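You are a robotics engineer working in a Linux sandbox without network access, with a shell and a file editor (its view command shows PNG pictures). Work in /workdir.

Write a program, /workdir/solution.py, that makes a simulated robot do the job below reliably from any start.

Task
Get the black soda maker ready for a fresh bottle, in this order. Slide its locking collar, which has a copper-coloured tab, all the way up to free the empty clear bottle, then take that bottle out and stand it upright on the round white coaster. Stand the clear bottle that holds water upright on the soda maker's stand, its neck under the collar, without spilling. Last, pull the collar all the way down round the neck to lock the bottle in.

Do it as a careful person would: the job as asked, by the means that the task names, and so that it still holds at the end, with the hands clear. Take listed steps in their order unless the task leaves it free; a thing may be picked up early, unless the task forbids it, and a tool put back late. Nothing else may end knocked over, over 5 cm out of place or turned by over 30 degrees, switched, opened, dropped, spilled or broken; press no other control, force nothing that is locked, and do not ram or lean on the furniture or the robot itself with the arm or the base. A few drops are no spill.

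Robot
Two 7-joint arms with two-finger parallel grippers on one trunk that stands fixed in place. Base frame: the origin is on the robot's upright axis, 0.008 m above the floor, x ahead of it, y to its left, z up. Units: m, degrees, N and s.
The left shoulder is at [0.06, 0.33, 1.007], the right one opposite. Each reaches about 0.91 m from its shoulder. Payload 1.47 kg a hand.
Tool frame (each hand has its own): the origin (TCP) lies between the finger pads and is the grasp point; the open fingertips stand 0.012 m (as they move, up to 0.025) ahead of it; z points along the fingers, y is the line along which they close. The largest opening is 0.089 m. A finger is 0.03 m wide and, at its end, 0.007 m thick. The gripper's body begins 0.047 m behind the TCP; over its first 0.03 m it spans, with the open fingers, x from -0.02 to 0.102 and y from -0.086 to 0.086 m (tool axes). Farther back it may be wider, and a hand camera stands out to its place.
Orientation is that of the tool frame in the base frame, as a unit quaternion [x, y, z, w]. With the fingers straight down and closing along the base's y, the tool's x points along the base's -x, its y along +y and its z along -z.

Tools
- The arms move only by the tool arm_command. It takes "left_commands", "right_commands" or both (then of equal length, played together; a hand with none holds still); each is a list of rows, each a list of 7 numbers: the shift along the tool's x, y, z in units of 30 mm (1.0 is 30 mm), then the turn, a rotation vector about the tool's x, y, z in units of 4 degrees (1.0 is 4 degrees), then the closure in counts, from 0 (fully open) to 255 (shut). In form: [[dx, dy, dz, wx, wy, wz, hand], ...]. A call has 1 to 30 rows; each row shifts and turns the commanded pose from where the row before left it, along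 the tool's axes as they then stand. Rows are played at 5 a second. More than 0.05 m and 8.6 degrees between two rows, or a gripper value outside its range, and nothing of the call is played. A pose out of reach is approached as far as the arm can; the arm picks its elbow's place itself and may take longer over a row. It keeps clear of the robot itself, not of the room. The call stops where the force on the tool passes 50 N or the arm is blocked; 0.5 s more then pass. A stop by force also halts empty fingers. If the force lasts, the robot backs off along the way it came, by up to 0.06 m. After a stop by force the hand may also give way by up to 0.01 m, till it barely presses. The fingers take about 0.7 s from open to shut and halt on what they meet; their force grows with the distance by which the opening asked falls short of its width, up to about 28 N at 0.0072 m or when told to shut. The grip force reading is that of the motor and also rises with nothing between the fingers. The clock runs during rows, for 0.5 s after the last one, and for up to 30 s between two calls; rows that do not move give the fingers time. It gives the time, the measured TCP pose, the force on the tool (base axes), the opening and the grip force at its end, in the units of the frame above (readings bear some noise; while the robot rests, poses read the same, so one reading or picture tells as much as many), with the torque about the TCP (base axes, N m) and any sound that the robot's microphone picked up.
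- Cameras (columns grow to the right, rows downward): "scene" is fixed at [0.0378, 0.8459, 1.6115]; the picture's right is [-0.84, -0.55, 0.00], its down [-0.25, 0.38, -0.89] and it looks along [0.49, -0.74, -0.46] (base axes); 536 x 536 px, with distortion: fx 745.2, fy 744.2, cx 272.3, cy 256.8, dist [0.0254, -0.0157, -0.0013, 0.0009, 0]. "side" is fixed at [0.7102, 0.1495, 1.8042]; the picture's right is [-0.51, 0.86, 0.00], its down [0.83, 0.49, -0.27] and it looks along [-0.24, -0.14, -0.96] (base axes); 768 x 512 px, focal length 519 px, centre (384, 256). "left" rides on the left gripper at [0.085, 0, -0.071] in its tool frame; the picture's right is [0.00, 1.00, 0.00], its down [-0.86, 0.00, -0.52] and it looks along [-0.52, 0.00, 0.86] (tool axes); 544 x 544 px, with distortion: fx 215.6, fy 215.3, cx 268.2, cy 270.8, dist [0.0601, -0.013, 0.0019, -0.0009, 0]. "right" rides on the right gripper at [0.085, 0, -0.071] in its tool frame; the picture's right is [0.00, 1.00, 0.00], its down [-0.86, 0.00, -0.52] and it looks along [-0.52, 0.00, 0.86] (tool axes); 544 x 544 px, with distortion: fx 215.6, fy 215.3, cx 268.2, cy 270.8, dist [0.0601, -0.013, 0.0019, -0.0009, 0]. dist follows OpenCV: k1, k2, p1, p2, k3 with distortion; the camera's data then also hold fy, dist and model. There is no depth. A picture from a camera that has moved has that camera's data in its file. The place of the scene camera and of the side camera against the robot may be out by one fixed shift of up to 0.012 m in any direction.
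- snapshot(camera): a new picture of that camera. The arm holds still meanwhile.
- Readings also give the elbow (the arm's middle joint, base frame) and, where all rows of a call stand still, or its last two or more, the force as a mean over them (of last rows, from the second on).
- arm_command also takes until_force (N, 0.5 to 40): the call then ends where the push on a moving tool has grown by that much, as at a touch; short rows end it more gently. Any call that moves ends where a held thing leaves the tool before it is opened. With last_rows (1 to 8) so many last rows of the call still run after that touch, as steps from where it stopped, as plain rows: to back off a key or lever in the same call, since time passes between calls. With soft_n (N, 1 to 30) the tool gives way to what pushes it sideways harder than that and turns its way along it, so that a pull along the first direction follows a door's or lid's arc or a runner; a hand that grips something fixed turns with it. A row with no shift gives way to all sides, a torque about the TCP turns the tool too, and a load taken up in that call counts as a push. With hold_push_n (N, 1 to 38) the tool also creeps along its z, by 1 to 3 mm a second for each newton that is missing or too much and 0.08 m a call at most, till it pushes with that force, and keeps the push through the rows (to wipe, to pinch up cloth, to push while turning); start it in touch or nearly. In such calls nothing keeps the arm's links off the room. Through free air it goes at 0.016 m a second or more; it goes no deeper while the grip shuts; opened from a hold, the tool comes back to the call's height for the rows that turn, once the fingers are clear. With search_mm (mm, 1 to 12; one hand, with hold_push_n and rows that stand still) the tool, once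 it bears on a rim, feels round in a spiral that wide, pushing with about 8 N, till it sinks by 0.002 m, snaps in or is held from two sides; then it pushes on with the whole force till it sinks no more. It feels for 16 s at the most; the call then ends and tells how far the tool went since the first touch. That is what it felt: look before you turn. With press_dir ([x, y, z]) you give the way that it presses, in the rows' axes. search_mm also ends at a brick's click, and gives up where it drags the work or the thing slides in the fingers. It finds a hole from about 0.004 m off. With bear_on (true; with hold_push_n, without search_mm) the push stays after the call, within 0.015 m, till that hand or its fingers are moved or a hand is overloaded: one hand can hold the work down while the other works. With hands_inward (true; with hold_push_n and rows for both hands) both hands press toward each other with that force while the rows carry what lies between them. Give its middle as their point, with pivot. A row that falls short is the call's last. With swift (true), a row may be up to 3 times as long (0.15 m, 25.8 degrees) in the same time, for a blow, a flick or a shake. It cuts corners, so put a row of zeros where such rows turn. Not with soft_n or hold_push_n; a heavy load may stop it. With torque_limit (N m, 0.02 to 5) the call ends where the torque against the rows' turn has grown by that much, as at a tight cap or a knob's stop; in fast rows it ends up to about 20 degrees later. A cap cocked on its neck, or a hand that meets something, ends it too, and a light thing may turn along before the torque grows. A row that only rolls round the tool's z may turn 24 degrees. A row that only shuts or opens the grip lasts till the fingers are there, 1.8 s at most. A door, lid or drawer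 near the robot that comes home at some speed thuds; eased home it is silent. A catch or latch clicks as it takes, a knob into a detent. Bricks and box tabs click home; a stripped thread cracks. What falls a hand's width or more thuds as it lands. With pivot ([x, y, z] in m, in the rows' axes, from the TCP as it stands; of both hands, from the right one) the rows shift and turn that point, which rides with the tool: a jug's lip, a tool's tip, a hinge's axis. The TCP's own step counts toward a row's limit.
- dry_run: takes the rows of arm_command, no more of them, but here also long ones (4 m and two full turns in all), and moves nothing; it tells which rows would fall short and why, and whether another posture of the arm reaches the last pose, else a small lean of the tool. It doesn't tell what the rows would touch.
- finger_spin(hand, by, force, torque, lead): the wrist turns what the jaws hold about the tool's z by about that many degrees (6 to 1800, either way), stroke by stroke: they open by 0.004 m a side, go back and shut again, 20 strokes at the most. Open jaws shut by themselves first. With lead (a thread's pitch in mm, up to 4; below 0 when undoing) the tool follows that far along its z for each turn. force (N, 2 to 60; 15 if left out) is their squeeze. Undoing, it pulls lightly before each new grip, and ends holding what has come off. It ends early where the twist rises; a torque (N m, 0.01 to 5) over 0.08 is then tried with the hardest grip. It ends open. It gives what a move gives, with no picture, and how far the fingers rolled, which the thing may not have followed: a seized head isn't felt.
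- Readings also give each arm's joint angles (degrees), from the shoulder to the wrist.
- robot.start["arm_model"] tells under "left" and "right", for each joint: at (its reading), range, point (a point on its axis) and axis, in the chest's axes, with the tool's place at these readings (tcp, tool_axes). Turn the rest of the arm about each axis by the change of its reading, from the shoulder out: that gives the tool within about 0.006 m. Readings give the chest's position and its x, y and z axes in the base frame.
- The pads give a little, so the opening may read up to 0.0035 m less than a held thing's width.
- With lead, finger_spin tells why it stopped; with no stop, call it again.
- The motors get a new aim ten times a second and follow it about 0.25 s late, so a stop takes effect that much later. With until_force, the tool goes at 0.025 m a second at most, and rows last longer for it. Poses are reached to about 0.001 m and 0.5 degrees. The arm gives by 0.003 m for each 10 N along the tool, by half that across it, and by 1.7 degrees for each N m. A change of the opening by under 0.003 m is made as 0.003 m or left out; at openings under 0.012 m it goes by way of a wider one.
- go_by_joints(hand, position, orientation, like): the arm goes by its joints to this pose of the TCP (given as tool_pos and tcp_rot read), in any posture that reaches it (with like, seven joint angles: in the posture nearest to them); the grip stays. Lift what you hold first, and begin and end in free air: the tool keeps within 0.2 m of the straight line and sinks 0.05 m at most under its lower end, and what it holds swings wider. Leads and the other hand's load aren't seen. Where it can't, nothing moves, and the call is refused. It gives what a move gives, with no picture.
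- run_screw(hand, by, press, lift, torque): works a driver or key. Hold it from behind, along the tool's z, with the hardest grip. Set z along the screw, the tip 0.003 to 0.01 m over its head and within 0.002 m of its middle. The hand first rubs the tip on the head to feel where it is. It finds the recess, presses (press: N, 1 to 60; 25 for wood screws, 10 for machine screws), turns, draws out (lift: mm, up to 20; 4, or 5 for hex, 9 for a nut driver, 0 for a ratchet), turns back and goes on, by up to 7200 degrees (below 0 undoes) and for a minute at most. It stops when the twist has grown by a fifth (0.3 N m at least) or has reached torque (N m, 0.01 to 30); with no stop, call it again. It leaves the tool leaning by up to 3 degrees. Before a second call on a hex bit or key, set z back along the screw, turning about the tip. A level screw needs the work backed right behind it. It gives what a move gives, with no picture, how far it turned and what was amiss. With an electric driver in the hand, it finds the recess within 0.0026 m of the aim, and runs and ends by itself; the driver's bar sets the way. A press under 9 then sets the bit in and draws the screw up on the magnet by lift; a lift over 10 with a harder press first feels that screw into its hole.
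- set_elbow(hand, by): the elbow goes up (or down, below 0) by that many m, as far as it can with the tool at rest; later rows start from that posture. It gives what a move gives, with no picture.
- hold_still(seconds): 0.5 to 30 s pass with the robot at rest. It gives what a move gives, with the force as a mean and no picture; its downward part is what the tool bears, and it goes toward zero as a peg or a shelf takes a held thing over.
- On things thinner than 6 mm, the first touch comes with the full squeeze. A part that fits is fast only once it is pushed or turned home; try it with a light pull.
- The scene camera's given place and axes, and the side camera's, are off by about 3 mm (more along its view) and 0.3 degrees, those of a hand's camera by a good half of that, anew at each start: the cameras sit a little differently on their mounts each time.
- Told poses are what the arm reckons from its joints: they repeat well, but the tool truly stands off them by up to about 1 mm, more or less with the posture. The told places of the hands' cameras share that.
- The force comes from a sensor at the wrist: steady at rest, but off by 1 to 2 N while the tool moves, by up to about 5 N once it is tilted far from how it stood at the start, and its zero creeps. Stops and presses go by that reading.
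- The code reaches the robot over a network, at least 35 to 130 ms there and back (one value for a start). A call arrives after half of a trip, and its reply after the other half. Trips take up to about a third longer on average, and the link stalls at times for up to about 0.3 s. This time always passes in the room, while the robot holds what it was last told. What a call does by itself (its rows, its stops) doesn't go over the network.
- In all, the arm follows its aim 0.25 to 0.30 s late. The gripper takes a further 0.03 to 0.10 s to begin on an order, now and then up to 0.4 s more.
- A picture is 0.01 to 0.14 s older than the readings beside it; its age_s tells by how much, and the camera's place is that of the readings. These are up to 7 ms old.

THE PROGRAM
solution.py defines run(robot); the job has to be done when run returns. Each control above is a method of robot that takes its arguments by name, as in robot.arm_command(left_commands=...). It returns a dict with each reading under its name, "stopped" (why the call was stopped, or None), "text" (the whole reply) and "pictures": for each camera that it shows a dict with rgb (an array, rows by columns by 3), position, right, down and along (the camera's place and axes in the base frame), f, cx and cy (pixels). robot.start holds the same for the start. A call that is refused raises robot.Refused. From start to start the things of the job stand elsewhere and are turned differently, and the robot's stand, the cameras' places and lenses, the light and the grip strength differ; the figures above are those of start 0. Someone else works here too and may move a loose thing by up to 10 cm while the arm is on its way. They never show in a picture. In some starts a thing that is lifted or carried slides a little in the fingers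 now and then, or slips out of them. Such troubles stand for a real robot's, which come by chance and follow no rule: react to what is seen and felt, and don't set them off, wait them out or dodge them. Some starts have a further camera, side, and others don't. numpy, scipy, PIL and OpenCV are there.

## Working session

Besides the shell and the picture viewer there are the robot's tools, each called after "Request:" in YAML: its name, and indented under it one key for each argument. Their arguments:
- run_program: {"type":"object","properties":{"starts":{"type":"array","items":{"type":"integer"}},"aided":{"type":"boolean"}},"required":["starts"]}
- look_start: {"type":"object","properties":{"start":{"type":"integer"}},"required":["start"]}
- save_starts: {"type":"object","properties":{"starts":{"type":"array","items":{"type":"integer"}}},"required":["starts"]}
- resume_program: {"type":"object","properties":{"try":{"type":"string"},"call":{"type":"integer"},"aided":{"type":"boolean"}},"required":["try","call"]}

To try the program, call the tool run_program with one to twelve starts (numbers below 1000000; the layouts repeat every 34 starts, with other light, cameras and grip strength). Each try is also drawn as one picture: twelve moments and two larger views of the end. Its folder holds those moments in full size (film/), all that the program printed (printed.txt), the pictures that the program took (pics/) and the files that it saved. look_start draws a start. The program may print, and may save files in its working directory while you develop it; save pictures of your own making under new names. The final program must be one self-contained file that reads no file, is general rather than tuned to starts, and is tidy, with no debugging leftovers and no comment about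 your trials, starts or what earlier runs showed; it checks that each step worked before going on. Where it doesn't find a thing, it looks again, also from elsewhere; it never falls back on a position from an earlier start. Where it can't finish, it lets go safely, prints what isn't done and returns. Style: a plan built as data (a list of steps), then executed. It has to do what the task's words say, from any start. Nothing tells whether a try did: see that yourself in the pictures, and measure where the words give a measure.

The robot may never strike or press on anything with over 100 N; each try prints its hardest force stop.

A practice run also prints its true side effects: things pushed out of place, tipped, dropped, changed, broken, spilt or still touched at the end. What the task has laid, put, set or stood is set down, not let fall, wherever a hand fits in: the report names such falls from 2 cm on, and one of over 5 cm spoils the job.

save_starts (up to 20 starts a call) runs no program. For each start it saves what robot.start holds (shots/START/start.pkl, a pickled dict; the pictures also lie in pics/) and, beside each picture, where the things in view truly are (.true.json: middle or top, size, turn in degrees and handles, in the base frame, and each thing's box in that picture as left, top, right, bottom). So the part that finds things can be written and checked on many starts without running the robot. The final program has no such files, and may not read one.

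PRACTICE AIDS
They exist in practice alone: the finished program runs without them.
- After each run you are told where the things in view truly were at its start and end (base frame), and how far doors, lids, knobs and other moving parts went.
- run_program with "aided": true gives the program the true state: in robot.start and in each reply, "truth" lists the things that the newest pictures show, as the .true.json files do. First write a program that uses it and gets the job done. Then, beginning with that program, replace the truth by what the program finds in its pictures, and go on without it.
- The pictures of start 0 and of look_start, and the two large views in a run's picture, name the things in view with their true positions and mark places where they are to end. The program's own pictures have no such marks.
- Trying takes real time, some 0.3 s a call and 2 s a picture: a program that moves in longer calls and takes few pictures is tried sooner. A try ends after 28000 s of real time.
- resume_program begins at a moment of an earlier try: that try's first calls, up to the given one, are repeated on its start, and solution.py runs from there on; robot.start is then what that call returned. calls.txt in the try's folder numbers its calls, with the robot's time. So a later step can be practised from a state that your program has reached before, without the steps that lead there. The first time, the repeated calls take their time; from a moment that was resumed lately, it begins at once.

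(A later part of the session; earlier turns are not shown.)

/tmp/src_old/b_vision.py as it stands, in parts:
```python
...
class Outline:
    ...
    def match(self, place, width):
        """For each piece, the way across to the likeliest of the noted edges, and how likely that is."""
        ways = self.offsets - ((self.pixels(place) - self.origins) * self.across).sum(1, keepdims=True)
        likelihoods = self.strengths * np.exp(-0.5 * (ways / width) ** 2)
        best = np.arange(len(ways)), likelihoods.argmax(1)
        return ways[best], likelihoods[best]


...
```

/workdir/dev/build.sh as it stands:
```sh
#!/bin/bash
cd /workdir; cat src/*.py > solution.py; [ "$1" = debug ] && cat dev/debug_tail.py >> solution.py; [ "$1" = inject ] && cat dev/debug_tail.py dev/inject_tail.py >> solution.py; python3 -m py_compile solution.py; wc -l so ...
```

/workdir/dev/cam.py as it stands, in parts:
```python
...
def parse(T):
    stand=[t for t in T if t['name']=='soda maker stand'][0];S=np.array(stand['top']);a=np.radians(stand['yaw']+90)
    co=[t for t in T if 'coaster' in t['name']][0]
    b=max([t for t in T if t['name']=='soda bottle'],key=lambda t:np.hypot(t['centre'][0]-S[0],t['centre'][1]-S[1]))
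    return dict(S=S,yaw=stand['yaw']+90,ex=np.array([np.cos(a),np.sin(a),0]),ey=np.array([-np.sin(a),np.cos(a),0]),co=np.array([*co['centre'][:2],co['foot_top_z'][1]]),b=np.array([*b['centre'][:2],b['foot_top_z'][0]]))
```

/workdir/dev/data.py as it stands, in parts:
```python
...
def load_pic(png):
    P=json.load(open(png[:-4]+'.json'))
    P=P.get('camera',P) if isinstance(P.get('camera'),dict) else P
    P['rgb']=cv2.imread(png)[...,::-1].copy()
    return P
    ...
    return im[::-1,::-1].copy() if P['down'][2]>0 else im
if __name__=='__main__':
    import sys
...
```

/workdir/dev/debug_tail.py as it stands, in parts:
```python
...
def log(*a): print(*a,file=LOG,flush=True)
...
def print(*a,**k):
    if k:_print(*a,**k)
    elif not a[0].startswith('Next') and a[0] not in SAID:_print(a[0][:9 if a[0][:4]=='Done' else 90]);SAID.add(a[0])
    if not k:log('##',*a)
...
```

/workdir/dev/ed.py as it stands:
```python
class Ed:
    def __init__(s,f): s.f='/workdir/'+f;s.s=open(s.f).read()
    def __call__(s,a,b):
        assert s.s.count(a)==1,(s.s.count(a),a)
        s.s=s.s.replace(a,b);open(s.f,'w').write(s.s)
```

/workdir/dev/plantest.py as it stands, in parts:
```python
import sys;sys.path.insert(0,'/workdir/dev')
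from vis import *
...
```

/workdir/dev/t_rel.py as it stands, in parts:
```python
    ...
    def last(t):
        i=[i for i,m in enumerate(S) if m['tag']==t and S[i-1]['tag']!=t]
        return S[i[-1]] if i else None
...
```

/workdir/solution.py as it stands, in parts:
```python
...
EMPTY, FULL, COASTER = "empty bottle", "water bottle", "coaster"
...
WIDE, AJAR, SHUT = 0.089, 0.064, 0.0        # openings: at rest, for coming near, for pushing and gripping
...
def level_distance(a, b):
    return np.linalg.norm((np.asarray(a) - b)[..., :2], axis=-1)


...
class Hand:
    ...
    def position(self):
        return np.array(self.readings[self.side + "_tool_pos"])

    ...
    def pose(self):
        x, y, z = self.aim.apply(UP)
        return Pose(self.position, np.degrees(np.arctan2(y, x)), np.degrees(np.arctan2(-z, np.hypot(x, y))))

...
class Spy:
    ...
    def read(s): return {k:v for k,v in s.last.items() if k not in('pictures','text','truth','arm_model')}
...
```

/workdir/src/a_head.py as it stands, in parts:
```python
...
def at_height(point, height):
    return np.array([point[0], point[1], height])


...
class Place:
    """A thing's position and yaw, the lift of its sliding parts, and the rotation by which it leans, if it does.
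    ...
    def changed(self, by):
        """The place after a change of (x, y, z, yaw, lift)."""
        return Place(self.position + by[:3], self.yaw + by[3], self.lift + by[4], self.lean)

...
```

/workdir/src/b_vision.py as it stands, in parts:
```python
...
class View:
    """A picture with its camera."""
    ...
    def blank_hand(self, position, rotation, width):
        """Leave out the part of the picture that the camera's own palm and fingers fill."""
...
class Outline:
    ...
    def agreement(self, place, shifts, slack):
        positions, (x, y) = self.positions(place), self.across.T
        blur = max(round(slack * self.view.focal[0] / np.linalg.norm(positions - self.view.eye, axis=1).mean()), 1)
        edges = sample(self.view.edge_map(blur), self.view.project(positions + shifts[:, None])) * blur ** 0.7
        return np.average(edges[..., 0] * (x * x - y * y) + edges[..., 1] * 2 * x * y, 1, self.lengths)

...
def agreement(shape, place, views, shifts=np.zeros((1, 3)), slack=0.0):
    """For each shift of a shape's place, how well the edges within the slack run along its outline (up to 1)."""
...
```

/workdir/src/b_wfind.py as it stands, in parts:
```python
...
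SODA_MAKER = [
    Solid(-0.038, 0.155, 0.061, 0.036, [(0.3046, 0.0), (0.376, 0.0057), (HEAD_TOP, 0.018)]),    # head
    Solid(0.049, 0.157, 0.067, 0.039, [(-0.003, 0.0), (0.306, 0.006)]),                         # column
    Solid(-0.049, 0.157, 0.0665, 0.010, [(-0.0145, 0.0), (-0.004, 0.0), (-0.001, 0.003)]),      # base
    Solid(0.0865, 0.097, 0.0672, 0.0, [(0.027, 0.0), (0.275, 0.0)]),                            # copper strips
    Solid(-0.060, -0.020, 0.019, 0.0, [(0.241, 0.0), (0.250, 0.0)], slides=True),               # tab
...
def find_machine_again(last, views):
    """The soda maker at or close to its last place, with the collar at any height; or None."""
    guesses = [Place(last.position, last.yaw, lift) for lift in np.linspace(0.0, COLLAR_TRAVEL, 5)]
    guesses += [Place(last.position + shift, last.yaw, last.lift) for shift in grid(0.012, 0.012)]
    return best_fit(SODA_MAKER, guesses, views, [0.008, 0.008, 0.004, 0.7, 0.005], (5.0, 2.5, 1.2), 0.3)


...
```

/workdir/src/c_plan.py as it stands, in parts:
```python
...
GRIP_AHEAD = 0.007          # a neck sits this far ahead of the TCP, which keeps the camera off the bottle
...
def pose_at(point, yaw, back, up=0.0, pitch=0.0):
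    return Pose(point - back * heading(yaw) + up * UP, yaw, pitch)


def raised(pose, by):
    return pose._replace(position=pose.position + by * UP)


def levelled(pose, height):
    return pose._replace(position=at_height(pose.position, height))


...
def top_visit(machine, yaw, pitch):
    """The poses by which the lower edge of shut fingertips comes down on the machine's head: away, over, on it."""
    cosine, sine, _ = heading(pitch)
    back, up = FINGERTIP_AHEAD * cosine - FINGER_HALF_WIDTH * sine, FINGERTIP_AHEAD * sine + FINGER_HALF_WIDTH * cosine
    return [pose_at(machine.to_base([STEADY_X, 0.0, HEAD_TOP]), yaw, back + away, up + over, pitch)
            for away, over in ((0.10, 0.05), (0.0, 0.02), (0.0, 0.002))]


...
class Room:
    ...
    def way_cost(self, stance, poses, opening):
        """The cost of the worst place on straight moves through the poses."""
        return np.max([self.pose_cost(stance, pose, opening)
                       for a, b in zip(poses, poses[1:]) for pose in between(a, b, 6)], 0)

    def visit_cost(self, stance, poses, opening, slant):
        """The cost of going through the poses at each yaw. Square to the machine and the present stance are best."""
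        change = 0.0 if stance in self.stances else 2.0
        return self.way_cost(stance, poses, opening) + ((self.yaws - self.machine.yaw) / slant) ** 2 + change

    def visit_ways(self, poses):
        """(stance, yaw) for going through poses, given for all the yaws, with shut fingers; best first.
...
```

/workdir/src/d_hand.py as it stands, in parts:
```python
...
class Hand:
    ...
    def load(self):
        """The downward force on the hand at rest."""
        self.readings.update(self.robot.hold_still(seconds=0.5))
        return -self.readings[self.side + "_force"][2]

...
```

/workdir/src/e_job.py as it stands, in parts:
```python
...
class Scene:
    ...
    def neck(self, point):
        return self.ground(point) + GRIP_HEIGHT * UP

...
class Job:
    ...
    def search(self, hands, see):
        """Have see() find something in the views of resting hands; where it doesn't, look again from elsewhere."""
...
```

```bash
cd /workdir && cat > dev/bias.py <<'E'
import pickle,glob,sys,numpy as np
from scipy.spatial.transform import Rotation as R
E=[];C=[]
for f in sorted(sum([glob.glob('runs/%s*/meta.pkl'%a) for a in sys.argv[1:]],[])):
    M=pickle.load(open(f,'rb'));stand=None;co=None
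    for i,m in enumerate(M):
        for t in m['truth'] or []:
            if 'stand' in t['name']: stand=np.array(t.get('top') or t.get('centre'))[:2]
            if 'coaster' in t['name']: co=np.array(t['centre'])[:2]
        if m['tag']=='look_back<carry' and M[i-1]['tag']==m['tag']:
            z=R.from_quat(m['read'][m['cam']+'_tcp_rot']).apply([0,0,1])[:2];z/=np.linalg.norm(z)
            for t in m['truth']:
                if t['name']=='soda bottle':
                    d=np.array(t['centre'])[:2]-stand
                    if np.linalg.norm(d)<0.02: E.append([d@z*1e3,(d[1]*z[0]-d[0]*z[1])*1e3,m['cam']=='left'])
E=np.array(E);print(len(E),E.mean(0).round(2),E.std(0).round(2));print(E[:,:2].round(0).astype(int).tolist())
E
python3 dev/bias.py 013 014 015 016 018
```

```text
28 [ 1.54 -0.19  0.82] [1.64 1.21 0.38]
[[3, 1], [4, 1], [2, 0], [0, 0], [2, 1], [2, 0], [2, 2], [1, -1], [1, 1], [2, -1], [0, 0], [3, 0], [-1, 1], [1, 0], [-1, 0], [0, -2], [3, 1], [1, 0], [1, 0], [1, 0], [1, -3], [2, 0], [0, -1], [3, 0], [5, -4], [0, 0], [6, -1], [-1, -1]]
```

```bash
cd /workdir && cat > /tmp/e.py <<'E'
import sys; sys.path.insert(0,'dev')
from ed import Ed
r=Ed('src/e_job.py')
r('''            offset = np.median(self.sightings, 0) * (1.0 if snugly else [0.6, 0.0, 0.0])
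''','''            offset = np.median(self.sightings, 0)
            offset = offset + [SETTLING, 0.0, 0.0] if snugly else offset * [0.6, 0.0, 0.0]
''')
r('''LEG = 0.04 ''','''SETTLING = 0.0015               # how far a full bottle's foot swings ahead as its weight leaves the wrist
LEG = 0.04 ''')
E
python3 /tmp/e.py; dev/build.sh; python3 -m pyflakes solution.py 2>&1 | head; awk 'length>120 {print FILENAME":"FNR": "length": "$0}' src/*.py; python3 - <<'E'
import re,ast
s=open('/workdir/solution.py').read();t=ast.parse(s)
names={n.name for n in ast.walk(t) if isinstance(n,(ast.FunctionDef,ast.ClassDef))}|{n.id for n in ast.walk(t) if isinstance(n,ast.Name) and isinstance(n.ctx,ast.Store)}|{n.attr for n in ast.walk(t) if isinstance(n,ast.Attribute) and isinstance(n.ctx,ast.Store)}
print([n for n in names if len(re.findall(r'\b'+n+r'\b',s))<2])
E
```

```text
1272 solution.py
python3.13: No module named pyflakes
src/c_plan.py:93: 123:     fingers = [(opening / 2 + 0.002, 0.0, 0.008), (opening / 2 + 0.01, -0.025, 0.012), (0.04 + opening / 3, -0.045, 0.012)]
src/c_plan.py:163: 125:             cost = np.maximum(self.visit_cost(stance, poses, SHUT, 15.0), self.way_cost(stance, [poses[1], poses[-1]], AJAR))
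src/c_plan.py:201: 121:                 poses = [pose_at(point, yaw, GRIP_AHEAD) for point, yaw in ((start, first), (via, middle), (goal, last))]
src/e_job.py:308: 124:                    for stance, yaw in room.visit_ways(top_visit(machine, room.yaws, pitch)[:2]) if stance.side == hand.side]
src/e_job.py:339: 126:         room = self.room([scene.feet[name] for name in (EMPTY, FULL) if level_distance(scene.feet[name], scene.stand) > 0.05])
[]
```

```bash
cd /workdir && cat > /tmp/e.py <<'E'
import sys; sys.path.insert(0,'dev')
from ed import Ed
r=Ed('src/c_plan.py')
r('''    fingers = [(opening / 2 + 0.002, 0.0, 0.008), (opening / 2 + 0.01, -0.025, 0.012), (0.04 + opening / 3, -0.045, 0.012)]
''','''    fingers = [(opening / 2 + 0.002, 0.0, 0.008), (opening / 2 + 0.01, -0.025, 0.012),
               (opening / 3 + 0.04, -0.045, 0.012)]
''')
r('''            cost = np.maximum(self.visit_cost(stance, poses, SHUT, 15.0), self.way_cost(stance, [poses[1], poses[-1]], AJAR))
''','''            cost = np.maximum(self.visit_cost(stance, poses, SHUT, 15.0),
                              self.way_cost(stance, [poses[1], poses[-1]], AJAR))
''')
r('''                poses = [pose_at(point, yaw, GRIP_AHEAD) for point, yaw in ((start, first), (via, middle), (goal, last))]
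''','''                poses = [pose_at(neck, yaw, GRIP_AHEAD) for neck, yaw in ((start, first), (via, middle), (goal, last))]
''')
r=Ed('src/e_job.py')
r('''                   for stance, yaw in room.visit_ways(top_visit(machine, room.yaws, pitch)[:2]) if stance.side == hand.side]
''','''                   for stance, yaw in room.visit_ways(top_visit(machine, room.yaws, pitch)[:2])
                   if stance.side == hand.side]
''')
r('''        room = self.room([scene.feet[name] for name in (EMPTY, FULL) if level_distance(scene.feet[name], scene.stand) > 0.05])
''','''        feet = scene.feet[EMPTY], scene.feet[FULL]
        room = self.room([foot for foot in feet if level_distance(foot, scene.stand) > 0.05])
''')
r('''        low = raised(hand.pose, neck[2] - 0.012 - hand.pose.position[2])
''','''        low = levelled(hand.pose, neck[2] - 0.012)
''')
E
python3 /tmp/e.py; dev/build.sh; grep -n "truth\|open(\|pickle" solution.py; cp solution.py dev/final_v1.py
```

```text
1276 solution.py
```

Request:
run_program:
  starts: [1001,1004,1007,1010,1013,1016,1019,1022,1025,1028]

```text
start 1001: the program ran to its end; ended at 202 s after 145 calls; force stops 0; side effects: none; picture: runs/019_start1001/film.png
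truly, at the start (base frame, m): soda maker sealing collar middle [0.75, -0.037, 1.032], slid to 0.0358 (shut 0.0, open 0.036); soda bottle middle [0.756, -0.037, 0.906], turned 0.0 degrees; blank coaster middle [0.626, -0.121, 0.766], turned 92.0 degrees; soda bottle middle [0.639, 0.115, 0.886], turned -86.0 degrees; soda maker stand top [0.756, -0.037, 0.783], turned -90.0 degrees; vitamin bottle cap middle [0.599, 0.344, 0.901], turned -83.0 degrees
truly, at the end (base frame, m): soda maker sealing collar middle [0.75, -0.037, 1.032], slid to 0.0358 (shut 0.0, open 0.036); soda bottle middle [0.624, -0.121, 0.892], turned -10.0 degrees; blank coaster middle [0.626, -0.121, 0.766], turned 92.0 degrees; soda bottle middle [0.756, -0.039, 0.906], turned -122.0 degrees; soda maker stand top [0.756, -0.037, 0.783], turned -90.0 degrees; vitamin bottle cap middle [0.599, 0.344, 0.901], turned -83.0 degrees; lipstick cap middle [0.547, 0.285, 0.815], turned -89.0 degrees; lipstick middle [0.547, 0.285, 0.796], turned -89.0 degrees; vitamin bottle middle [0.599, 0.344, 0.833], turned -83.0 degrees
truly, parts that move: soda maker sealing collar slides from 0 (shut) to 36 (open) mm: 35.8 at the start, -0 to 35.8 on the way, 35.8 at the end; soda maker gas button slides from 0 (shut) to 5 (open) mm: -0 at the start, -0 to -0 on the way, -0 at the end; blush compact lid turns from 0 (shut) to 120 (open) degrees: -0 at the start, -0 to -0 on the way, -0 at the end; micellar water bottle lid turns from 0 (shut) to 130 (open) degrees: -0 at the start, -0 to -0 on the way, -0 at the end
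Next: slide the collar all the way up.
Next: stand the empty bottle on the coaster.
Next: stand the water bottle under the collar.
Next: pull the collar all the way down round its neck.
Done: the water bottle is locked in, and the empty one stands on the coaster.

start 1004: the program ran to its end; ended at 208 s after 158 calls; force stops 0; side effects: none; picture: runs/019_start1004/film.png
truly, at the start (base frame, m): soda maker sealing collar middle [0.721, -0.096, 1.038], slid to 0.0358 (shut 0.0, open 0.036); soda bottle middle [0.727, -0.096, 0.912], turned -4.0 degrees; blank coaster middle [0.55, -0.218, 0.772], turned 137.0 degrees; soda bottle middle [0.551, 0.106, 0.892], turned 149.0 degrees; soda maker stand top [0.727, -0.096, 0.789], turned -94.0 degrees; vitamin bottle cap middle [0.593, 0.294, 0.907], turned -86.0 degrees; soda maker gas button middle [0.769, -0.099, 1.195], slid to -0.0 (shut 0.0, open 0.005)
truly, at the end (base frame, m): soda maker sealing collar middle [0.721, -0.096, 1.038], slid to 0.0358 (shut 0.0, open 0.036); soda bottle middle [0.555, -0.218, 0.898], turned -24.0 degrees; blank coaster middle [0.55, -0.218, 0.772], turned 137.0 degrees; soda bottle middle [0.727, -0.096, 0.912], turned 134.0 degrees; soda maker stand top [0.727, -0.096, 0.789], turned -94.0 degrees; vitamin bottle cap middle [0.593, 0.294, 0.907], turned -86.0 degrees; lipstick cap middle [0.537, 0.237, 0.821], turned -93.0 degrees; lipstick middle [0.537, 0.237, 0.802], turned -93.0 degrees; vitamin bottle middle [0.593, 0.294, 0.839], turned -86.0 degrees; toner bottle lid middle [0.665, 0.409, 0.936], turned to -0.0 degrees (shut 0.0, open 130.0); face cream jar lid middle [0.573, 0.365, 0.817], turned -102.0 degrees; soda maker gas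 button middle [0.769, -0.099, 1.195], slid to -0.0 (shut 0.0, open 0.005); face cream jar middle [0.573, 0.365, 0.794], turned -102.0 degrees
truly, parts that move: soda maker sealing collar slides from 0 (shut) to 36 (open) mm: 35.8 at the start, -0 to 35.8 on the way, 35.8 at the end; soda maker gas button slides from 0 (shut) to 5 (open) mm: -0 at the start, -0 to -0 on the way, -0 at the end; toner bottle lid turns from 0 (shut) to 130 (open) degrees: -0 at the start, -0 to -0 on the way, -0 at the end; blush compact lid turns from 0 (shut) to 120 (open) degrees: -0 at the start, -0 to -0 on the way, -0 at the end; micellar water bottle lid turns from 0 (shut) to 130 (open) degrees: -0 at the start, -0 to -0 on the way, -0 at the end
Next: slide the collar all the way up.
Next: stand the empty bottle on the coaster.
Next: stand the water bottle under the collar.
Next: pull the collar all the way down round its neck.
Done: the water bottle is locked in, and the empty one stands on the coaster.

start 1007: the program ran to its end; ended at 220 s after 151 calls; force stops 0; side effects: none; picture: runs/019_start1007/film.png
truly, at the start (base frame, m): soda maker sealing collar middle [0.756, 0.028, 1.031], slid to 0.0358 (shut 0.0, open 0.036); soda bottle middle [0.762, 0.028, 0.904], turned 3.0 degrees; blank coaster middle [0.653, -0.127, 0.765], turned 88.0 degrees; soda bottle middle [0.72, 0.21, 0.884], turned 133.0 degrees; soda maker stand top [0.762, 0.028, 0.782], turned -87.0 degrees; vitamin bottle cap middle [0.581, 0.399, 0.899], turned -79.0 degrees
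truly, at the end (base frame, m): soda maker sealing collar middle [0.756, 0.028, 1.031], slid to 0.0358 (shut 0.0, open 0.036); soda bottle middle [0.653, -0.131, 0.89], turned -2.0 degrees; blank coaster middle [0.653, -0.127, 0.765], turned 88.0 degrees; soda bottle middle [0.762, 0.03, 0.904], turned 128.0 degrees; soda maker stand top [0.762, 0.028, 0.782], turned -87.0 degrees; vitamin bottle cap middle [0.581, 0.399, 0.899], turned -79.0 degrees; lipstick cap middle [0.532, 0.336, 0.813], turned -86.0 degrees; lipstick middle [0.532, 0.336, 0.795], turned -86.0 degrees; vitamin bottle middle [0.581, 0.399, 0.831], turned -79.0 degrees; earbud case middle [0.548, 0.101, 0.773], turned -79.0 degrees
truly, parts that move: soda maker sealing collar slides from 0 (shut) to 36 (open) mm: 35.8 at the start, -0 to 35.8 on the way, 35.8 at the end; soda maker gas button slides from 0 (shut) to 5 (open) mm: -0 at the start, -0 to -0 on the way, -0 at the end; blush compact lid turns from 0 (shut) to 120 (open) degrees: -0 at the start, -0 to -0 on the way, -0 at the end; micellar water bottle lid turns from 0 (shut) to 130 (open) degrees: -0 at the start, -0 to -0 on the way, -0 at the end; toner bottle lid turns from 0 (shut) to 130 (open) degrees: -0 at the start, -0 to -0 on the way, -0 at the end
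Next: slide the collar all the way up.
Next: stand the empty bottle on the coaster.
Next: stand the water bottle under the collar.
Next: pull the collar all the way down round its neck.
Done: the water bottle is locked in, and the empty one stands on the coaster.

start 1010: the program ran to its end; ended at 214 s after 152 calls; force stops 0; side effects: none; picture: runs/019_start1010/film.png
truly, at the start (base frame, m): soda maker sealing collar middle [0.777, -0.151, 1.035], slid to 0.0358 (shut 0.0, open 0.036); soda bottle middle [0.783, -0.151, 0.908], turned 1.0 degrees; blank coaster middle [0.668, -0.171, 0.769], turned 85.0 degrees; soda bottle middle [0.729, 0.148, 0.888], turned -94.0 degrees; soda maker stand top [0.783, -0.151, 0.786], turned -89.0 degrees
truly, at the end (base frame, m): soda maker sealing collar middle [0.777, -0.151, 1.035], slid to 0.0358 (shut 0.0, open 0.036); soda bottle middle [0.667, -0.175, 0.894], turned 6.0 degrees; blank coaster middle [0.668, -0.171, 0.769], turned 85.0 degrees; soda bottle middle [0.783, -0.152, 0.908], turned -114.0 degrees; soda maker stand top [0.783, -0.151, 0.786], turned -89.0 degrees; vitamin bottle cap middle [0.618, 0.227, 0.903], turned -82.0 degrees; toner bottle lid middle [0.681, 0.348, 0.932], turned to -0.0 degrees (shut 0.0, open 130.0); face cream jar lid middle [0.592, 0.297, 0.813], turned -97.0 degrees; lipstick cap middle [0.567, 0.167, 0.817], turned -88.0 degrees; vitamin bottle middle [0.618, 0.227, 0.835], turned -82.0 degrees; night cream jar lid middle [0.59, 0.517, 0.858], turned -82.0 degrees; face cream jar middle [0.592, 0.297, 0.791], turned -97.0 degrees; mouthwash bottle cap middle [0.787, 0.339, 0.998], turned -89.0 degrees; toner bottle middle [0.682,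 0.348, 0.847], turned -96.0 degrees; lipstick middle [0.567, 0.167, 0.799], turned -88.0 degrees; dental floss middle [0.571, 0.387, 0.772], turned -85.0 degrees
truly, parts that move: soda maker sealing collar slides from 0 (shut) to 36 (open) mm: 35.8 at the start, -0 to 35.8 on the way, 35.8 at the end; toner bottle lid turns from 0 (shut) to 130 (open) degrees: -0 at the start, -0 to -0 on the way, -0 at the end; soda maker gas button slides from 0 (shut) to 5 (open) mm: -0 at the start, -0 to -0 on the way, -0 at the end; blush compact lid turns from 0 (shut) to 120 (open) degrees: -0 at the start, -0 to -0 on the way, -0 at the end; micellar water bottle lid turns from 0 (shut) to 130 (open) degrees: -0 at the start, -0 to -0 on the way, -0 at the end
Next: slide the collar all the way up.
Next: stand the empty bottle on the coaster.
Next: stand the water bottle under the collar.
Next: pull the collar all the way down round its neck.
Done: the water bottle is locked in, and the empty one stands on the coaster.

start 1013: the program ran to its end; ended at 213 s after 158 calls; force stops 0; side effects: none; picture: runs/019_start1013/film.png
truly, at the start (base frame, m): soda maker sealing collar middle [0.746, -0.047, 1.033], slid to 0.0358 (shut 0.0, open 0.036); soda bottle middle [0.752, -0.047, 0.906], turned 2.0 degrees; blank coaster middle [0.614, -0.174, 0.767], turned -176.0 degrees; soda bottle middle [0.717, 0.229, 0.886], turned -8.0 degrees; soda maker stand top [0.752, -0.047, 0.784], turned -88.0 degrees
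truly, at the end (base frame, m): soda maker sealing collar middle [0.746, -0.047, 1.033], slid to 0.0358 (shut 0.0, open 0.036); soda bottle middle [0.613, -0.175, 0.892], turned -19.0 degrees; blank coaster middle [0.614, -0.174, 0.767], turned -176.0 degrees; soda bottle middle [0.752, -0.048, 0.906], turned -25.0 degrees; soda maker stand top [0.752, -0.047, 0.784], turned -88.0 degrees; vitamin bottle cap middle [0.579, 0.327, 0.901], turned -80.0 degrees; lipstick cap middle [0.529, 0.265, 0.815], turned -87.0 degrees; lipstick middle [0.529, 0.265, 0.797], turned -87.0 degrees; vitamin bottle middle [0.579, 0.327, 0.833], turned -80.0 degrees; toner bottle lid middle [0.639, 0.449, 0.93], turned to -0.0 degrees (shut 0.0, open 130.0); face cream jar lid middle [0.552, 0.396, 0.811], turned -96.0 degrees
truly, parts that move: soda maker sealing collar slides from 0 (shut) to 36 (open) mm: 35.8 at the start, -0 to 35.8 on the way, 35.8 at the end; toner bottle lid turns from 0 (shut) to 130 (open) degrees: -0 at the start, -0 to -0 on the way, -0 at the end; soda maker gas button slides from 0 (shut) to 5 (open) mm: -0 at the start, -0 to -0 on the way, -0 at the end; blush compact lid turns from 0 (shut) to 120 (open) degrees: -0 at the start, -0 to -0 on the way, -0 at the end; micellar water bottle lid turns from 0 (shut) to 130 (open) degrees: -0 at the start, -0 to -0 on the way, -0 at the end
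Next: slide the collar all the way up.
Next: stand the empty bottle on the coaster.
Next: stand the water bottle under the collar.
Next: pull the collar all the way down round its neck.
Done: the water bottle is locked in, and the empty one stands on the coaster.

start 1016: the program ran to its end; ended at 222 s after 160 calls; force stops 0; side effects: none; picture: runs/019_start1016/film.png
truly, at the start (base frame, m): soda maker sealing collar middle [0.719, -0.027, 1.047], slid to 0.0358 (shut 0.0, open 0.036); soda bottle middle [0.725, -0.027, 0.921], turned -3.0 degrees; blank coaster middle [0.529, -0.164, 0.781], turned -133.0 degrees; soda bottle middle [0.617, 0.243, 0.901], turned 108.0 degrees; soda maker stand top [0.725, -0.027, 0.798], turned -93.0 degrees
truly, at the end (base frame, m): soda maker sealing collar middle [0.719, -0.027, 1.047], slid to 0.0358 (shut 0.0, open 0.036); soda bottle middle [0.527, -0.164, 0.907], turned -3.0 degrees; blank coaster middle [0.529, -0.164, 0.781], turned -133.0 degrees; soda bottle middle [0.725, -0.028, 0.921], turned 88.0 degrees; soda maker stand top [0.725, -0.027, 0.798], turned -93.0 degrees; vitamin bottle cap middle [0.589, 0.362, 0.916], turned -86.0 degrees; lipstick cap middle [0.533, 0.305, 0.83], turned -92.0 degrees; lipstick middle [0.533, 0.305, 0.811], turned -92.0 degrees; vitamin bottle middle [0.589, 0.362, 0.848], turned -86.0 degrees; earbud case middle [0.521, 0.071, 0.789], turned -86.0 degrees; face cream jar lid middle [0.568, 0.434, 0.826], turned -101.0 degrees
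truly, parts that move: soda maker sealing collar slides from 0 (shut) to 36 (open) mm: 35.8 at the start, -0 to 35.8 on the way, 35.8 at the end; soda maker gas button slides from 0 (shut) to 5 (open) mm: -0 at the start, -0 to -0 on the way, -0 at the end; blush compact lid turns from 0 (shut) to 120 (open) degrees: -0 at the start, -0 to -0 on the way, -0 at the end; micellar water bottle lid turns from 0 (shut) to 130 (open) degrees: -0 at the start, -0 to -0 on the way, -0 at the end; toner bottle lid turns from 0 (shut) to 130 (open) degrees: -0 at the start, -0 to -0 on the way, -0 at the end
Next: slide the collar all the way up.
Next: stand the empty bottle on the coaster.
Next: stand the water bottle under the collar.
Next: pull the collar all the way down round its neck.
Done: the water bottle is locked in, and the empty one stands on the coaster.

start 1019: the program ran to its end; ended at 261 s after 187 calls; force stops 0; side effects: none; picture: runs/019_start1019/film.png
truly, at the start (base frame, m): soda maker sealing collar middle [0.736, -0.061, 1.03], slid to 0.0358 (shut 0.0, open 0.036); soda bottle middle [0.742, -0.061, 0.903], turned -1.0 degrees; blank coaster middle [0.576, -0.21, 0.764], turned -27.0 degrees; soda bottle middle [0.566, 0.157, 0.883], turned 40.0 degrees; soda maker stand top [0.742, -0.061, 0.781], turned -91.0 degrees; vitamin bottle cap middle [0.588, 0.321, 0.898], turned -83.0 degrees; soda maker gas button middle [0.784, -0.062, 1.187], slid to -0.0 (shut 0.0, open 0.005); lipstick cap middle [0.536, 0.262, 0.812], turned -90.0 degrees
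truly, at the end (base frame, m): soda maker sealing collar middle [0.736, -0.061, 1.03], slid to 0.0358 (shut 0.0, open 0.036); soda bottle middle [0.578, -0.211, 0.889], turned -6.0 degrees; blank coaster middle [0.576, -0.21, 0.764], turned -27.0 degrees; soda bottle middle [0.741, -0.062, 0.903], turned 35.0 degrees; soda maker stand top [0.742, -0.061, 0.781], turned -91.0 degrees; vitamin bottle cap middle [0.588, 0.321, 0.898], turned -83.0 degrees; lipstick cap middle [0.536, 0.262, 0.812], turned -90.0 degrees; lipstick middle [0.536, 0.262, 0.794], turned -90.0 degrees; vitamin bottle middle [0.588, 0.321, 0.83], turned -83.0 degrees; toner bottle lid middle [0.654, 0.44, 0.927], turned to -0.0 degrees (shut 0.0, open 130.0); face cream jar lid middle [0.565, 0.391, 0.808], turned -99.0 degrees
truly, parts that move: soda maker sealing collar slides from 0 (shut) to 36 (open) mm: 35.8 at the start, -0 to 35.8 on the way, 35.8 at the end; soda maker gas button slides from 0 (shut) to 5 (open) mm: -0 at the start, -0 to -0 on the way, -0 at the end; toner bottle lid turns from 0 (shut) to 130 (open) degrees: -0 at the start, -0 to -0 on the way, -0 at the end; blush compact lid turns from 0 (shut) to 120 (open) degrees: -0 at the start, -0 to -0 on the way, -0 at the end; micellar water bottle lid turns from 0 (shut) to 130 (open) degrees: -0 at the start, -0 to -0 on the way, -0 at the end
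Next: slide the collar all the way up.
Next: stand the empty bottle on the coaster.
Next: stand the water bottle under the collar.
Setback: the water bottle stands off its place.
Next: stand the water bottle under the collar.
Next: pull the collar all the way down round its neck.
Done: the water bottle is locked in, and the empty one stands on the coaster.

start 1022: the program ran to its end; ended at 265 s after 198 calls; force stops 0; side effects: none; picture: runs/019_start1022/film.png
truly, at the start (base frame, m): soda maker sealing collar middle [0.746, -0.073, 1.041], slid to 0.0358 (shut 0.0, open 0.036); soda bottle middle [0.753, -0.073, 0.914], turned 6.0 degrees; blank coaster middle [0.602, -0.272, 0.775], turned 179.0 degrees; soda bottle middle [0.591, 0.188, 0.894], turned 74.0 degrees; soda maker stand top [0.753, -0.073, 0.792], turned -84.0 degrees; soda maker gas button middle [0.795, -0.068, 1.197], slid to -0.0 (shut 0.0, open 0.005)
truly, at the end (base frame, m): soda maker sealing collar middle [0.746, -0.073, 1.041], slid to 0.0358 (shut 0.0, open 0.036); soda bottle middle [0.601, -0.271, 0.9], turned -29.0 degrees; blank coaster middle [0.602, -0.272, 0.775], turned 179.0 degrees; soda bottle middle [0.752, -0.074, 0.914], turned 60.0 degrees; soda maker stand top [0.753, -0.073, 0.792], turned -84.0 degrees; vitamin bottle cap middle [0.555, 0.289, 0.909], turned -76.0 degrees; lipstick cap middle [0.509, 0.224, 0.823], turned -83.0 degrees; toner bottle lid middle [0.606, 0.415, 0.938], turned to -0.0 degrees (shut 0.0, open 130.0); vitamin bottle middle [0.555, 0.289, 0.841], turned -76.0 degrees; lipstick middle [0.509, 0.224, 0.805], turned -83.0 degrees; face cream jar lid middle [0.523, 0.356, 0.819], turned -92.0 degrees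; face cream jar middle [0.523, 0.356, 0.797], turned -92.0 degrees; micellar water bottle lid middle [0.722, 0.321, 0.958], turned to -0.0 degrees (shut 0.0, open 130.0); mouthwash bottle cap middle [0.713, 0.416, 1.004], turned -84.0 degrees; toner bottle middle [0.607, 0.415, 0.853], turned -91.0 degrees
truly, parts that move: soda maker sealing collar slides from 0 (shut) to 36 (open) mm: 35.8 at the start, -0 to 35.8 on the way, 35.8 at the end; soda maker gas button slides from 0 (shut) to 5 (open) mm: -0 at the start, -0 to -0 on the way, -0 at the end; toner bottle lid turns from 0 (shut) to 130 (open) degrees: -0 at the start, -0 to -0 on the way, -0 at the end; micellar water bottle lid turns from 0 (shut) to 130 (open) degrees: -0 at the start, -0 to -0 on the way, -0 at the end; blush compact lid turns from 0 (shut) to 120 (open) degrees: -0 at the start, -0 to -0 on the way, -0 at the end
Next: slide the collar all the way up.
Next: slide the collar all the way up.
Next: stand the empty bottle on the coaster.
Next: stand the water bottle under the collar.
Next: pull the collar all the way down round its neck.
Done: the water bottle is locked in, and the empty one stands on the coaster.

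start 1025: the program ran to its end; ended at 223 s after 159 calls; force stops 0; side effects: none; picture: runs/019_start1025/film.png
truly, at the start (base frame, m): soda maker sealing collar middle [0.752, -0.009, 1.039], slid to 0.0358 (shut 0.0, open 0.036); soda bottle middle [0.759, -0.009, 0.913], turned 0.0 degrees; blank coaster middle [0.598, -0.175, 0.773], turned -84.0 degrees; soda bottle middle [0.669, 0.265, 0.893], turned -98.0 degrees; soda maker stand top [0.759, -0.009, 0.79], turned -90.0 degrees; soda maker gas button middle [0.801, -0.009, 1.196], slid to -0.0 (shut 0.0, open 0.005)
truly, at the end (base frame, m): soda maker sealing collar middle [0.752, -0.009, 1.039], slid to 0.0357 (shut 0.0, open 0.036); soda bottle middle [0.598, -0.176, 0.899], turned -19.0 degrees; blank coaster middle [0.598, -0.175, 0.773], turned -84.0 degrees; soda bottle middle [0.758, -0.011, 0.913], turned -108.0 degrees; soda maker stand top [0.759, -0.009, 0.79], turned -90.0 degrees; vitamin bottle cap middle [0.597, 0.37, 0.908], turned -82.0 degrees; lipstick cap middle [0.545, 0.31, 0.822], turned -89.0 degrees; lipstick middle [0.545, 0.31, 0.803], turned -89.0 degrees; vitamin bottle middle [0.597, 0.37, 0.84], turned -82.0 degrees; earbud case middle [0.548, 0.075, 0.781], turned -82.0 degrees
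truly, parts that move: soda maker sealing collar slides from 0 (shut) to 36 (open) mm: 35.8 at the start, -0 to 35.8 on the way, 35.7 at the end; soda maker gas button slides from 0 (shut) to 5 (open) mm: -0 at the start, -0 to -0 on the way, -0 at the end; blush compact lid turns from 0 (shut) to 120 (open) degrees: -0 at the start, -0 to -0 on the way, -0 at the end; micellar water bottle lid turns from 0 (shut) to 130 (open) degrees: -0 at the start, -0 to -0 on the way, -0 at the end; toner bottle lid turns from 0 (shut) to 130 (open) degrees: -0 at the start, -0 to -0 on the way, -0 at the end
Next: slide the collar all the way up.
Next: stand the empty bottle on the coaster.
Next: stand the water bottle under the collar.
Next: pull the collar all the way down round its neck.
Done: the water bottle is locked in, and the empty one stands on the coaster.

start 1028: the program ran to its end; ended at 213 s after 151 calls; force stops 0; side effects: none; picture: runs/019_start1028/film.png
truly, at the start (base frame, m): soda maker sealing collar middle [0.782, -0.077, 1.037], slid to 0.0358 (shut 0.0, open 0.036); soda bottle middle [0.788, -0.078, 0.911], turned -7.0 degrees; blank coaster middle [0.619, -0.148, 0.771], turned -42.0 degrees; soda bottle middle [0.782, 0.102, 0.891], turned 155.0 degrees; soda maker stand top [0.788, -0.078, 0.788], turned -97.0 degrees
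truly, at the end (base frame, m): soda maker sealing collar middle [0.782, -0.077, 1.037], slid to 0.0358 (shut 0.0, open 0.036); soda bottle middle [0.62, -0.149, 0.897], turned -22.0 degrees; blank coaster middle [0.619, -0.148, 0.771], turned -42.0 degrees; soda bottle middle [0.788, -0.078, 0.911], turned 125.0 degrees; soda maker stand top [0.788, -0.078, 0.788], turned -97.0 degrees; vitamin bottle cap middle [0.674, 0.319, 0.906], turned -89.0 degrees; lipstick cap middle [0.615, 0.265, 0.82], turned -96.0 degrees
truly, parts that move: soda maker sealing collar slides from 0 (shut) to 36 (open) mm: 35.8 at the start, -0 to 35.8 on the way, 35.8 at the end; soda maker gas button slides from 0 (shut) to 5 (open) mm: -0 at the start, -0 to -0 on the way, -0 at the end; blush compact lid turns from 0 (shut) to 120 (open) degrees: -0 at the start, -0 to -0 on the way, -0 at the end; micellar water bottle lid turns from 0 (shut) to 130 (open) degrees: -0 at the start, -0 to -0 on the way, -0 at the end
Next: slide the collar all the way up.
Next: stand the empty bottle on the coaster.
Next: stand the water bottle under the collar.
Next: pull the collar all the way down round its neck.
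Done: the water bottle is locked in, and the empty one stands on the coaster.
```

View /workdir/runs/019_start1022/film.png

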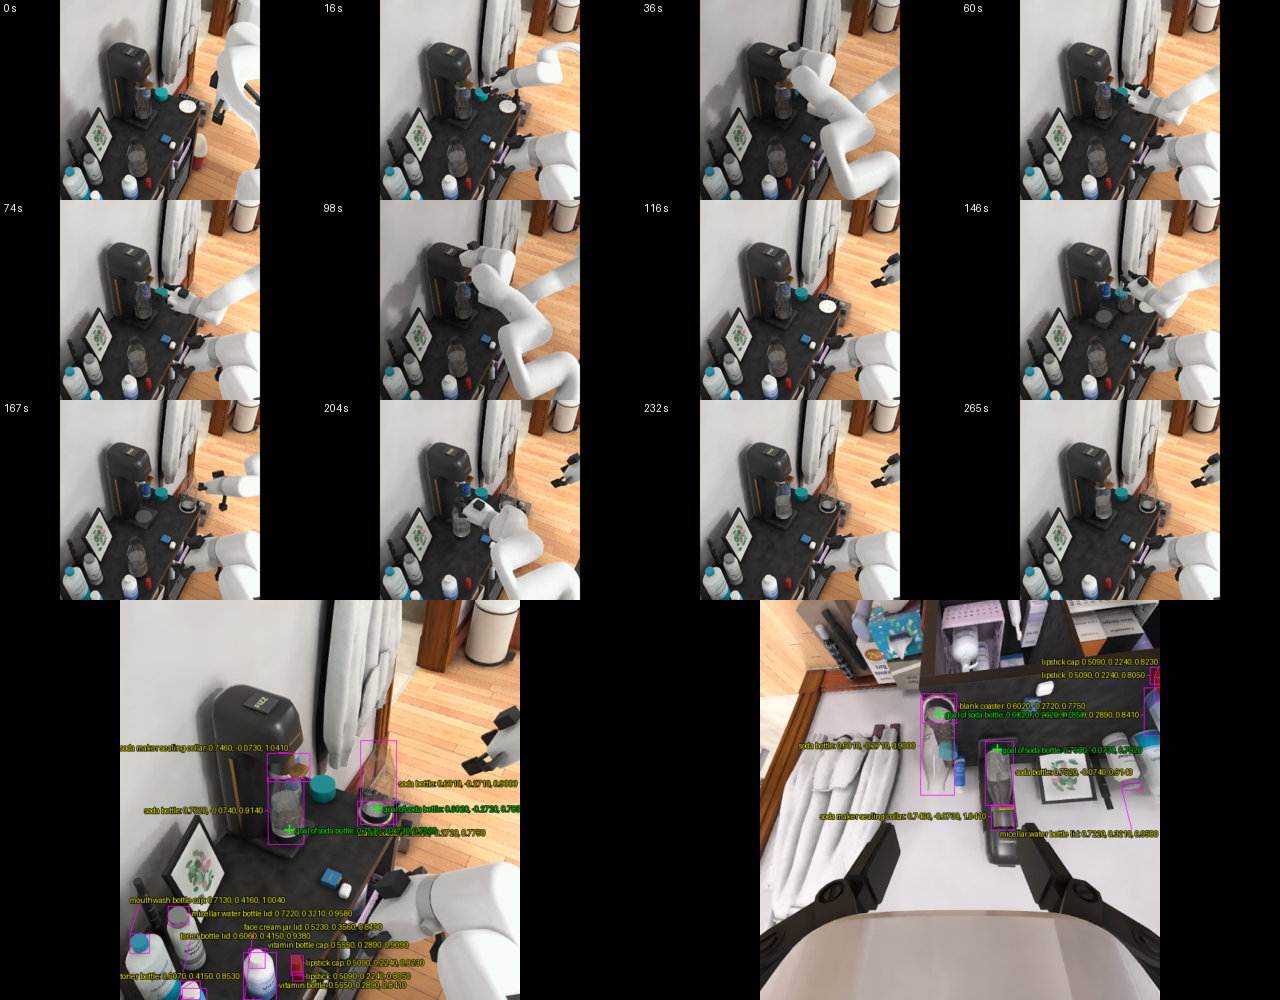

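```bash
cd /workdir && ls runs/019_start1022/pics/*.png | xargs -n1 basename | head -30 | tr '\n' ' '; cat runs/019_start1022/pics/$(ls runs/019_start1022/pics | grep left.json | sed -n 2p) | tr -d ' \n' | cut -c1-600
```

```text
000_left.png 000_right.png 000_scene.png 000_side.png 006_left.png 007_right.png 008_scene.png 009_side.png 010_scene.png 011_side.png 015_right.png 017_right.png 045_right.png 047_right.png 051_left.png 052_right.png 053_scene.png 054_side.png 057_right.png 060_right.png 086_right.png 089_right.png 092_left.png 093_right.png 094_scene.png 095_side.png 098_right.png 101_right.png 103_right.png 107_right.png {"position":[0.2493,0.2193,1.1593],"right":[-0.0004,1.0,0.0028],"down":[0.3243,-0.0025,0.9459],"along":[0.9459,0.0013,-0.3243],"f":215.6,"cx":268.2,"cy":270.8,"fy":215.3,"dist":[0.0601,-0.013,0.0019,-0.0009,0],"model":"radial","age_s":0.048}xargs: basename: terminated by signal 13
```

```bash
cd /workdir && cat > dev/replay.py <<'E'
import sys,glob,numpy as np,importlib.util
sys.path.insert(0,'/workdir/dev')
from data import load_pic
exec(''.join(open(f).read() for f in sorted(glob.glob('/workdir/src/*.py'))))
np.set_printoptions(precision=4,suppress=True)
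CAM=np.array([[0,1,0],[-.855,0,-.518],[-.518,0,.855]])
def hview(png,width):
    P=load_pic(png);v=View(P);R=Rotation.from_matrix(v.axes.T@CAM);v.blank_hand(v.eye-R.apply([.085,0,-.071]),R,width);return v
if __name__=='__main__':
    d='/workdir/runs/019_start1022/pics/'
    m=Place([0.753,-0.073,0.792],6.,0.036)
    for names,w in ((['006_left','007_right'],.088),(['015_right','017_right'],.064),(['045_right','047_right'],.064),(['051_left','052_right'],.088),(['057_right','060_right'],.064),(['086_right','089_right'],.064),(['092_left','093_right'],.088)):
        V=[hview(d+n+'.png',w) for n in names]
        for dz in (-.001,0,.001):
            p=find_machine_again(m.changed([0,0,dz,0,0]),V);print(names,p.position,round(p.yaw,1),round(p.lift,4),agreement(SODA_MAKER,p,V))
        m=Place(at_height(p.position,0.792),p.yaw,p.lift)
E
OMP_NUM_THREADS=1 python3 dev/replay.py
```

```text
['006_left', '007_right'] [ 0.7543 -0.075   0.7944] 5.7 -0.0028 [0.4378]
['006_left', '007_right'] [ 0.7543 -0.075   0.7944] 5.7 -0.0028 [0.4378]
['006_left', '007_right'] [ 0.754  -0.0749  0.7948] 5.7 -0.0032 [0.4371]
['015_right', '017_right'] [ 0.7597 -0.0722  0.7908] 6.0 0.0039 [0.5038]
['015_right', '017_right'] [ 0.7597 -0.0722  0.7908] 6.0 0.004 [0.504]
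['015_right', '017_right'] [ 0.7555 -0.0723  0.7895] 5.6 0.0015 [0.5033]
['045_right', '047_right'] [ 0.7553 -0.0723  0.7894] 5.6 0.0367 [0.5057]
['045_right', '047_right'] [ 0.7553 -0.0723  0.7894] 5.6 0.0367 [0.5055]
['045_right', '047_right'] [ 0.7553 -0.0723  0.7894] 5.6 0.0366 [0.5057]
['051_left', '052_right'] [ 0.7538 -0.0747  0.7953] 5.6 0.03 [0.4337]
['051_left', '052_right'] [ 0.7536 -0.0747  0.7955] 5.6 0.0299 [0.434]
['051_left', '052_right'] [ 0.7536 -0.0747  0.7957] 5.6 0.0299 [0.4344]
['057_right', '060_right'] [ 0.755  -0.072   0.7892] 5.5 0.0366 [0.5085]
['057_right', '060_right'] [ 0.755  -0.072   0.7892] 5.5 0.0365 [0.5084]
['057_right', '060_right'] [ 0.755  -0.072   0.7892] 5.5 0.0365 [0.5085]
['086_right', '089_right'] [ 0.755  -0.0721  0.7894] 5.6 0.0368 [0.5078]
['086_right', '089_right'] [ 0.755  -0.0721  0.7894] 5.6 0.0368 [0.5078]
['086_right', '089_right'] [ 0.755  -0.0721  0.7895] 5.6 0.0368 [0.5077]
['092_left', '093_right'] [ 0.7534 -0.0746  0.7948] 5.5 0.0333 [0.4354]
['092_left', '093_right'] [ 0.7534 -0.0747  0.795 ] 5.6 0.0331 [0.4356]
['092_left', '093_right'] [ 0.7533 -0.0747  0.7952] 5.6 0.0328 [0.4357]
```

```bash
cd /workdir && cat > dev/lifts.py <<'E'
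import re,glob,sys,numpy as np
U=[];D=[];S=[]
for f in sorted(sum([glob.glob('runs/%s*/log.txt'%a) for a in sys.argv[1:]],[])):
    b=None;d=0;tag='';tr=None
    for l in open(f):
        if 'Next: slide' in l: d=1
        if 'Next: pull' in l: d=-1
        m=re.match(r'\d+ +pic \d+ \w+ (\S+).*\[([-\d.]+)\]$',l.strip())
        if m: tag=m[1];tr=0.036-float(m[2])
        m=re.search(r'= push_to_stop (\S+)',l)
        if m: b=float(m[1])
        m=re.search(r'note_machine \[.*?\] \S+ (\S+)',l)
        if m and tr is not None:
            e=float(m[1])-tr
            if b is not None: (U if d>0 else D).append((b*1e3,e*1e3));b=None
            elif tag.startswith('search'): S.append(e*1e3)
for n,A in (('up',U),('down',D)):
    A=np.array(A);print(n,len(A),'beyond',np.percentile(A[:,0],[0,10,50,90,100]).round(1),'lift err',np.percentile(A[:,1],[0,10,50,90,100]).round(1))
print('survey',len(S),np.percentile(S,[0,2,10,50,90,98,100]).round(1))
E
python3 dev/lifts.py 01
```

```text
up 90 beyond [-5.5 -1.6 -0.5 -0.2  0.5] lift err [-5.1 -2.9 -1.6  0.3  2.5]
down 39 beyond [-1.1 -0.9 -0.4  0.2  0.6] lift err [-1.7 -1.2 -0.1  0.9  1.9]
survey 292 [-6.  -3.9 -2.6 -1.4 -0.4 -0.1  5.4]
```

```bash
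cd /workdir && python3 dev/lifts.py 011 013 014 015 016 018
```

```text
up 36 beyond [-2.3 -1.4 -0.6  0.2  0.5] lift err [-1.3 -0.8 -0.1  0.7  2.5]
down 33 beyond [-1.1 -0.8 -0.4  0.2  0.6] lift err [-1.4 -1.2 -0.1  1.   1.9]
survey 251 [-6.  -3.6 -2.6 -1.4 -0.4 -0.2  0.2]
```

```bash
cd /workdir && cat > dev/margins.py <<'E'
import re,glob,sys,numpy as np,collections
SC=collections.defaultdict(list)
for f in sorted(sum([glob.glob('runs/%s*/log.txt'%a) for a in sys.argv[1:]],[])):
    tag='';step='first';last={};z=[];inj=False;sl=[]
    for l in open(f):
        m=re.match(r'## Next: (.*)',l)
        if m:
            if len(sl)>2 and not inj and 'water' in step: SC['slide lift'].append(abs(sl[1]));SC['slide 2 in row'].append(max(min(abs(a),abs(b)) for a,b in zip(sl,sl[1:])))
            step=m[1][:15];inj=False;sl=[]
        if 'INJECT' in l or 'FAKE' in l: inj=True
        m=re.match(r'\d+ +pic \d+ \w+ (\S+)',l)
        if m: tag=m[1].split('<')[0][:6]
        m=re.search(r'= watch .* slide (\S+) \[(.*)\]',l)
        if m: sl.append(float(m[1]));SC['held score'].append(float(m[2].split(',')[-1]))
        m=re.search(r'= see (\w+).*? \[(.*?)\] \[(.*?)\]',l)
        if m and '015_start133' not in f:
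            p=np.array(m[2].split(),float);SC[m[1]+' '+tag].append(float(m[3].split(',')[-1]))
            if tag=='reach_' and not inj: SC['jump '+m[1]].append(np.linalg.norm((p-last[m[1]])[:2])*1e3)
            last[m[1]]=p
        m=re.search(r'note_machine \[(.*?)\].*\[(.*?)\]',l)
        if m: z.append(float(m[1].split()[2]));SC['machine '+tag].append(float(m[2].split(',')[-1]))
    SC['dz'].append((z[-1]-z[0])*1e3)
for k in sorted(SC): print(k.ljust(18),len(SC[k]),np.percentile(SC[k],[0,5,50,95,100]).round(2))
E
python3 dev/margins.py 011 013 014 015 016
```

```text
coaster fixed_     276 [0.29 0.29 0.49 0.62 0.65]
coaster look_b     33 [0.37 0.38 0.48 0.55 0.56]
dz                 34 [-6.3  -4.25 -1.45  1.27  1.4 ]
empty come_n       30 [0.46 0.47 0.52 0.6  0.61]
empty fixed_       199 [0.2  0.23 0.34 0.43 0.46]
empty look_b       33 [0.42 0.43 0.47 0.51 0.53]
empty reach_       111 [0.37 0.46 0.51 0.6  0.62]
held score         688 [0.28 0.35 0.46 0.53 0.58]
jump empty         93 [ 0.    0.16  2.42  5.32 10.35]
jump water         102 [0.   0.15 0.97 4.44 9.3 ]
machine come_n     26 [0.43 0.44 0.53 0.55 0.55]
machine fixed_     34 [0.37 0.38 0.41 0.46 0.48]
machine look_b     101 [0.42 0.46 0.53 0.57 0.57]
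machine search     246 [0.33 0.38 0.42 0.48 0.51]
machine slide_     168 [0.43 0.5  0.54 0.57 0.58]
machine watch      86 [0.42 0.45 0.49 0.53 0.6 ]
slide 2 in row     35 [0.1  0.1  0.7  1.69 2.4 ]
slide lift         35 [0.   0.   0.3  1.87 3.6 ]
water come_n       36 [0.37 0.39 0.43 0.47 0.49]
water fixed_       199 [0.26 0.31 0.38 0.43 0.45]
water look_b       33 [0.42 0.43 0.48 0.51 0.51]
water reach_       108 [0.34 0.37 0.45 0.51 0.56]
water slide_       32 [0.46 0.48 0.5  0.53 0.53]
```

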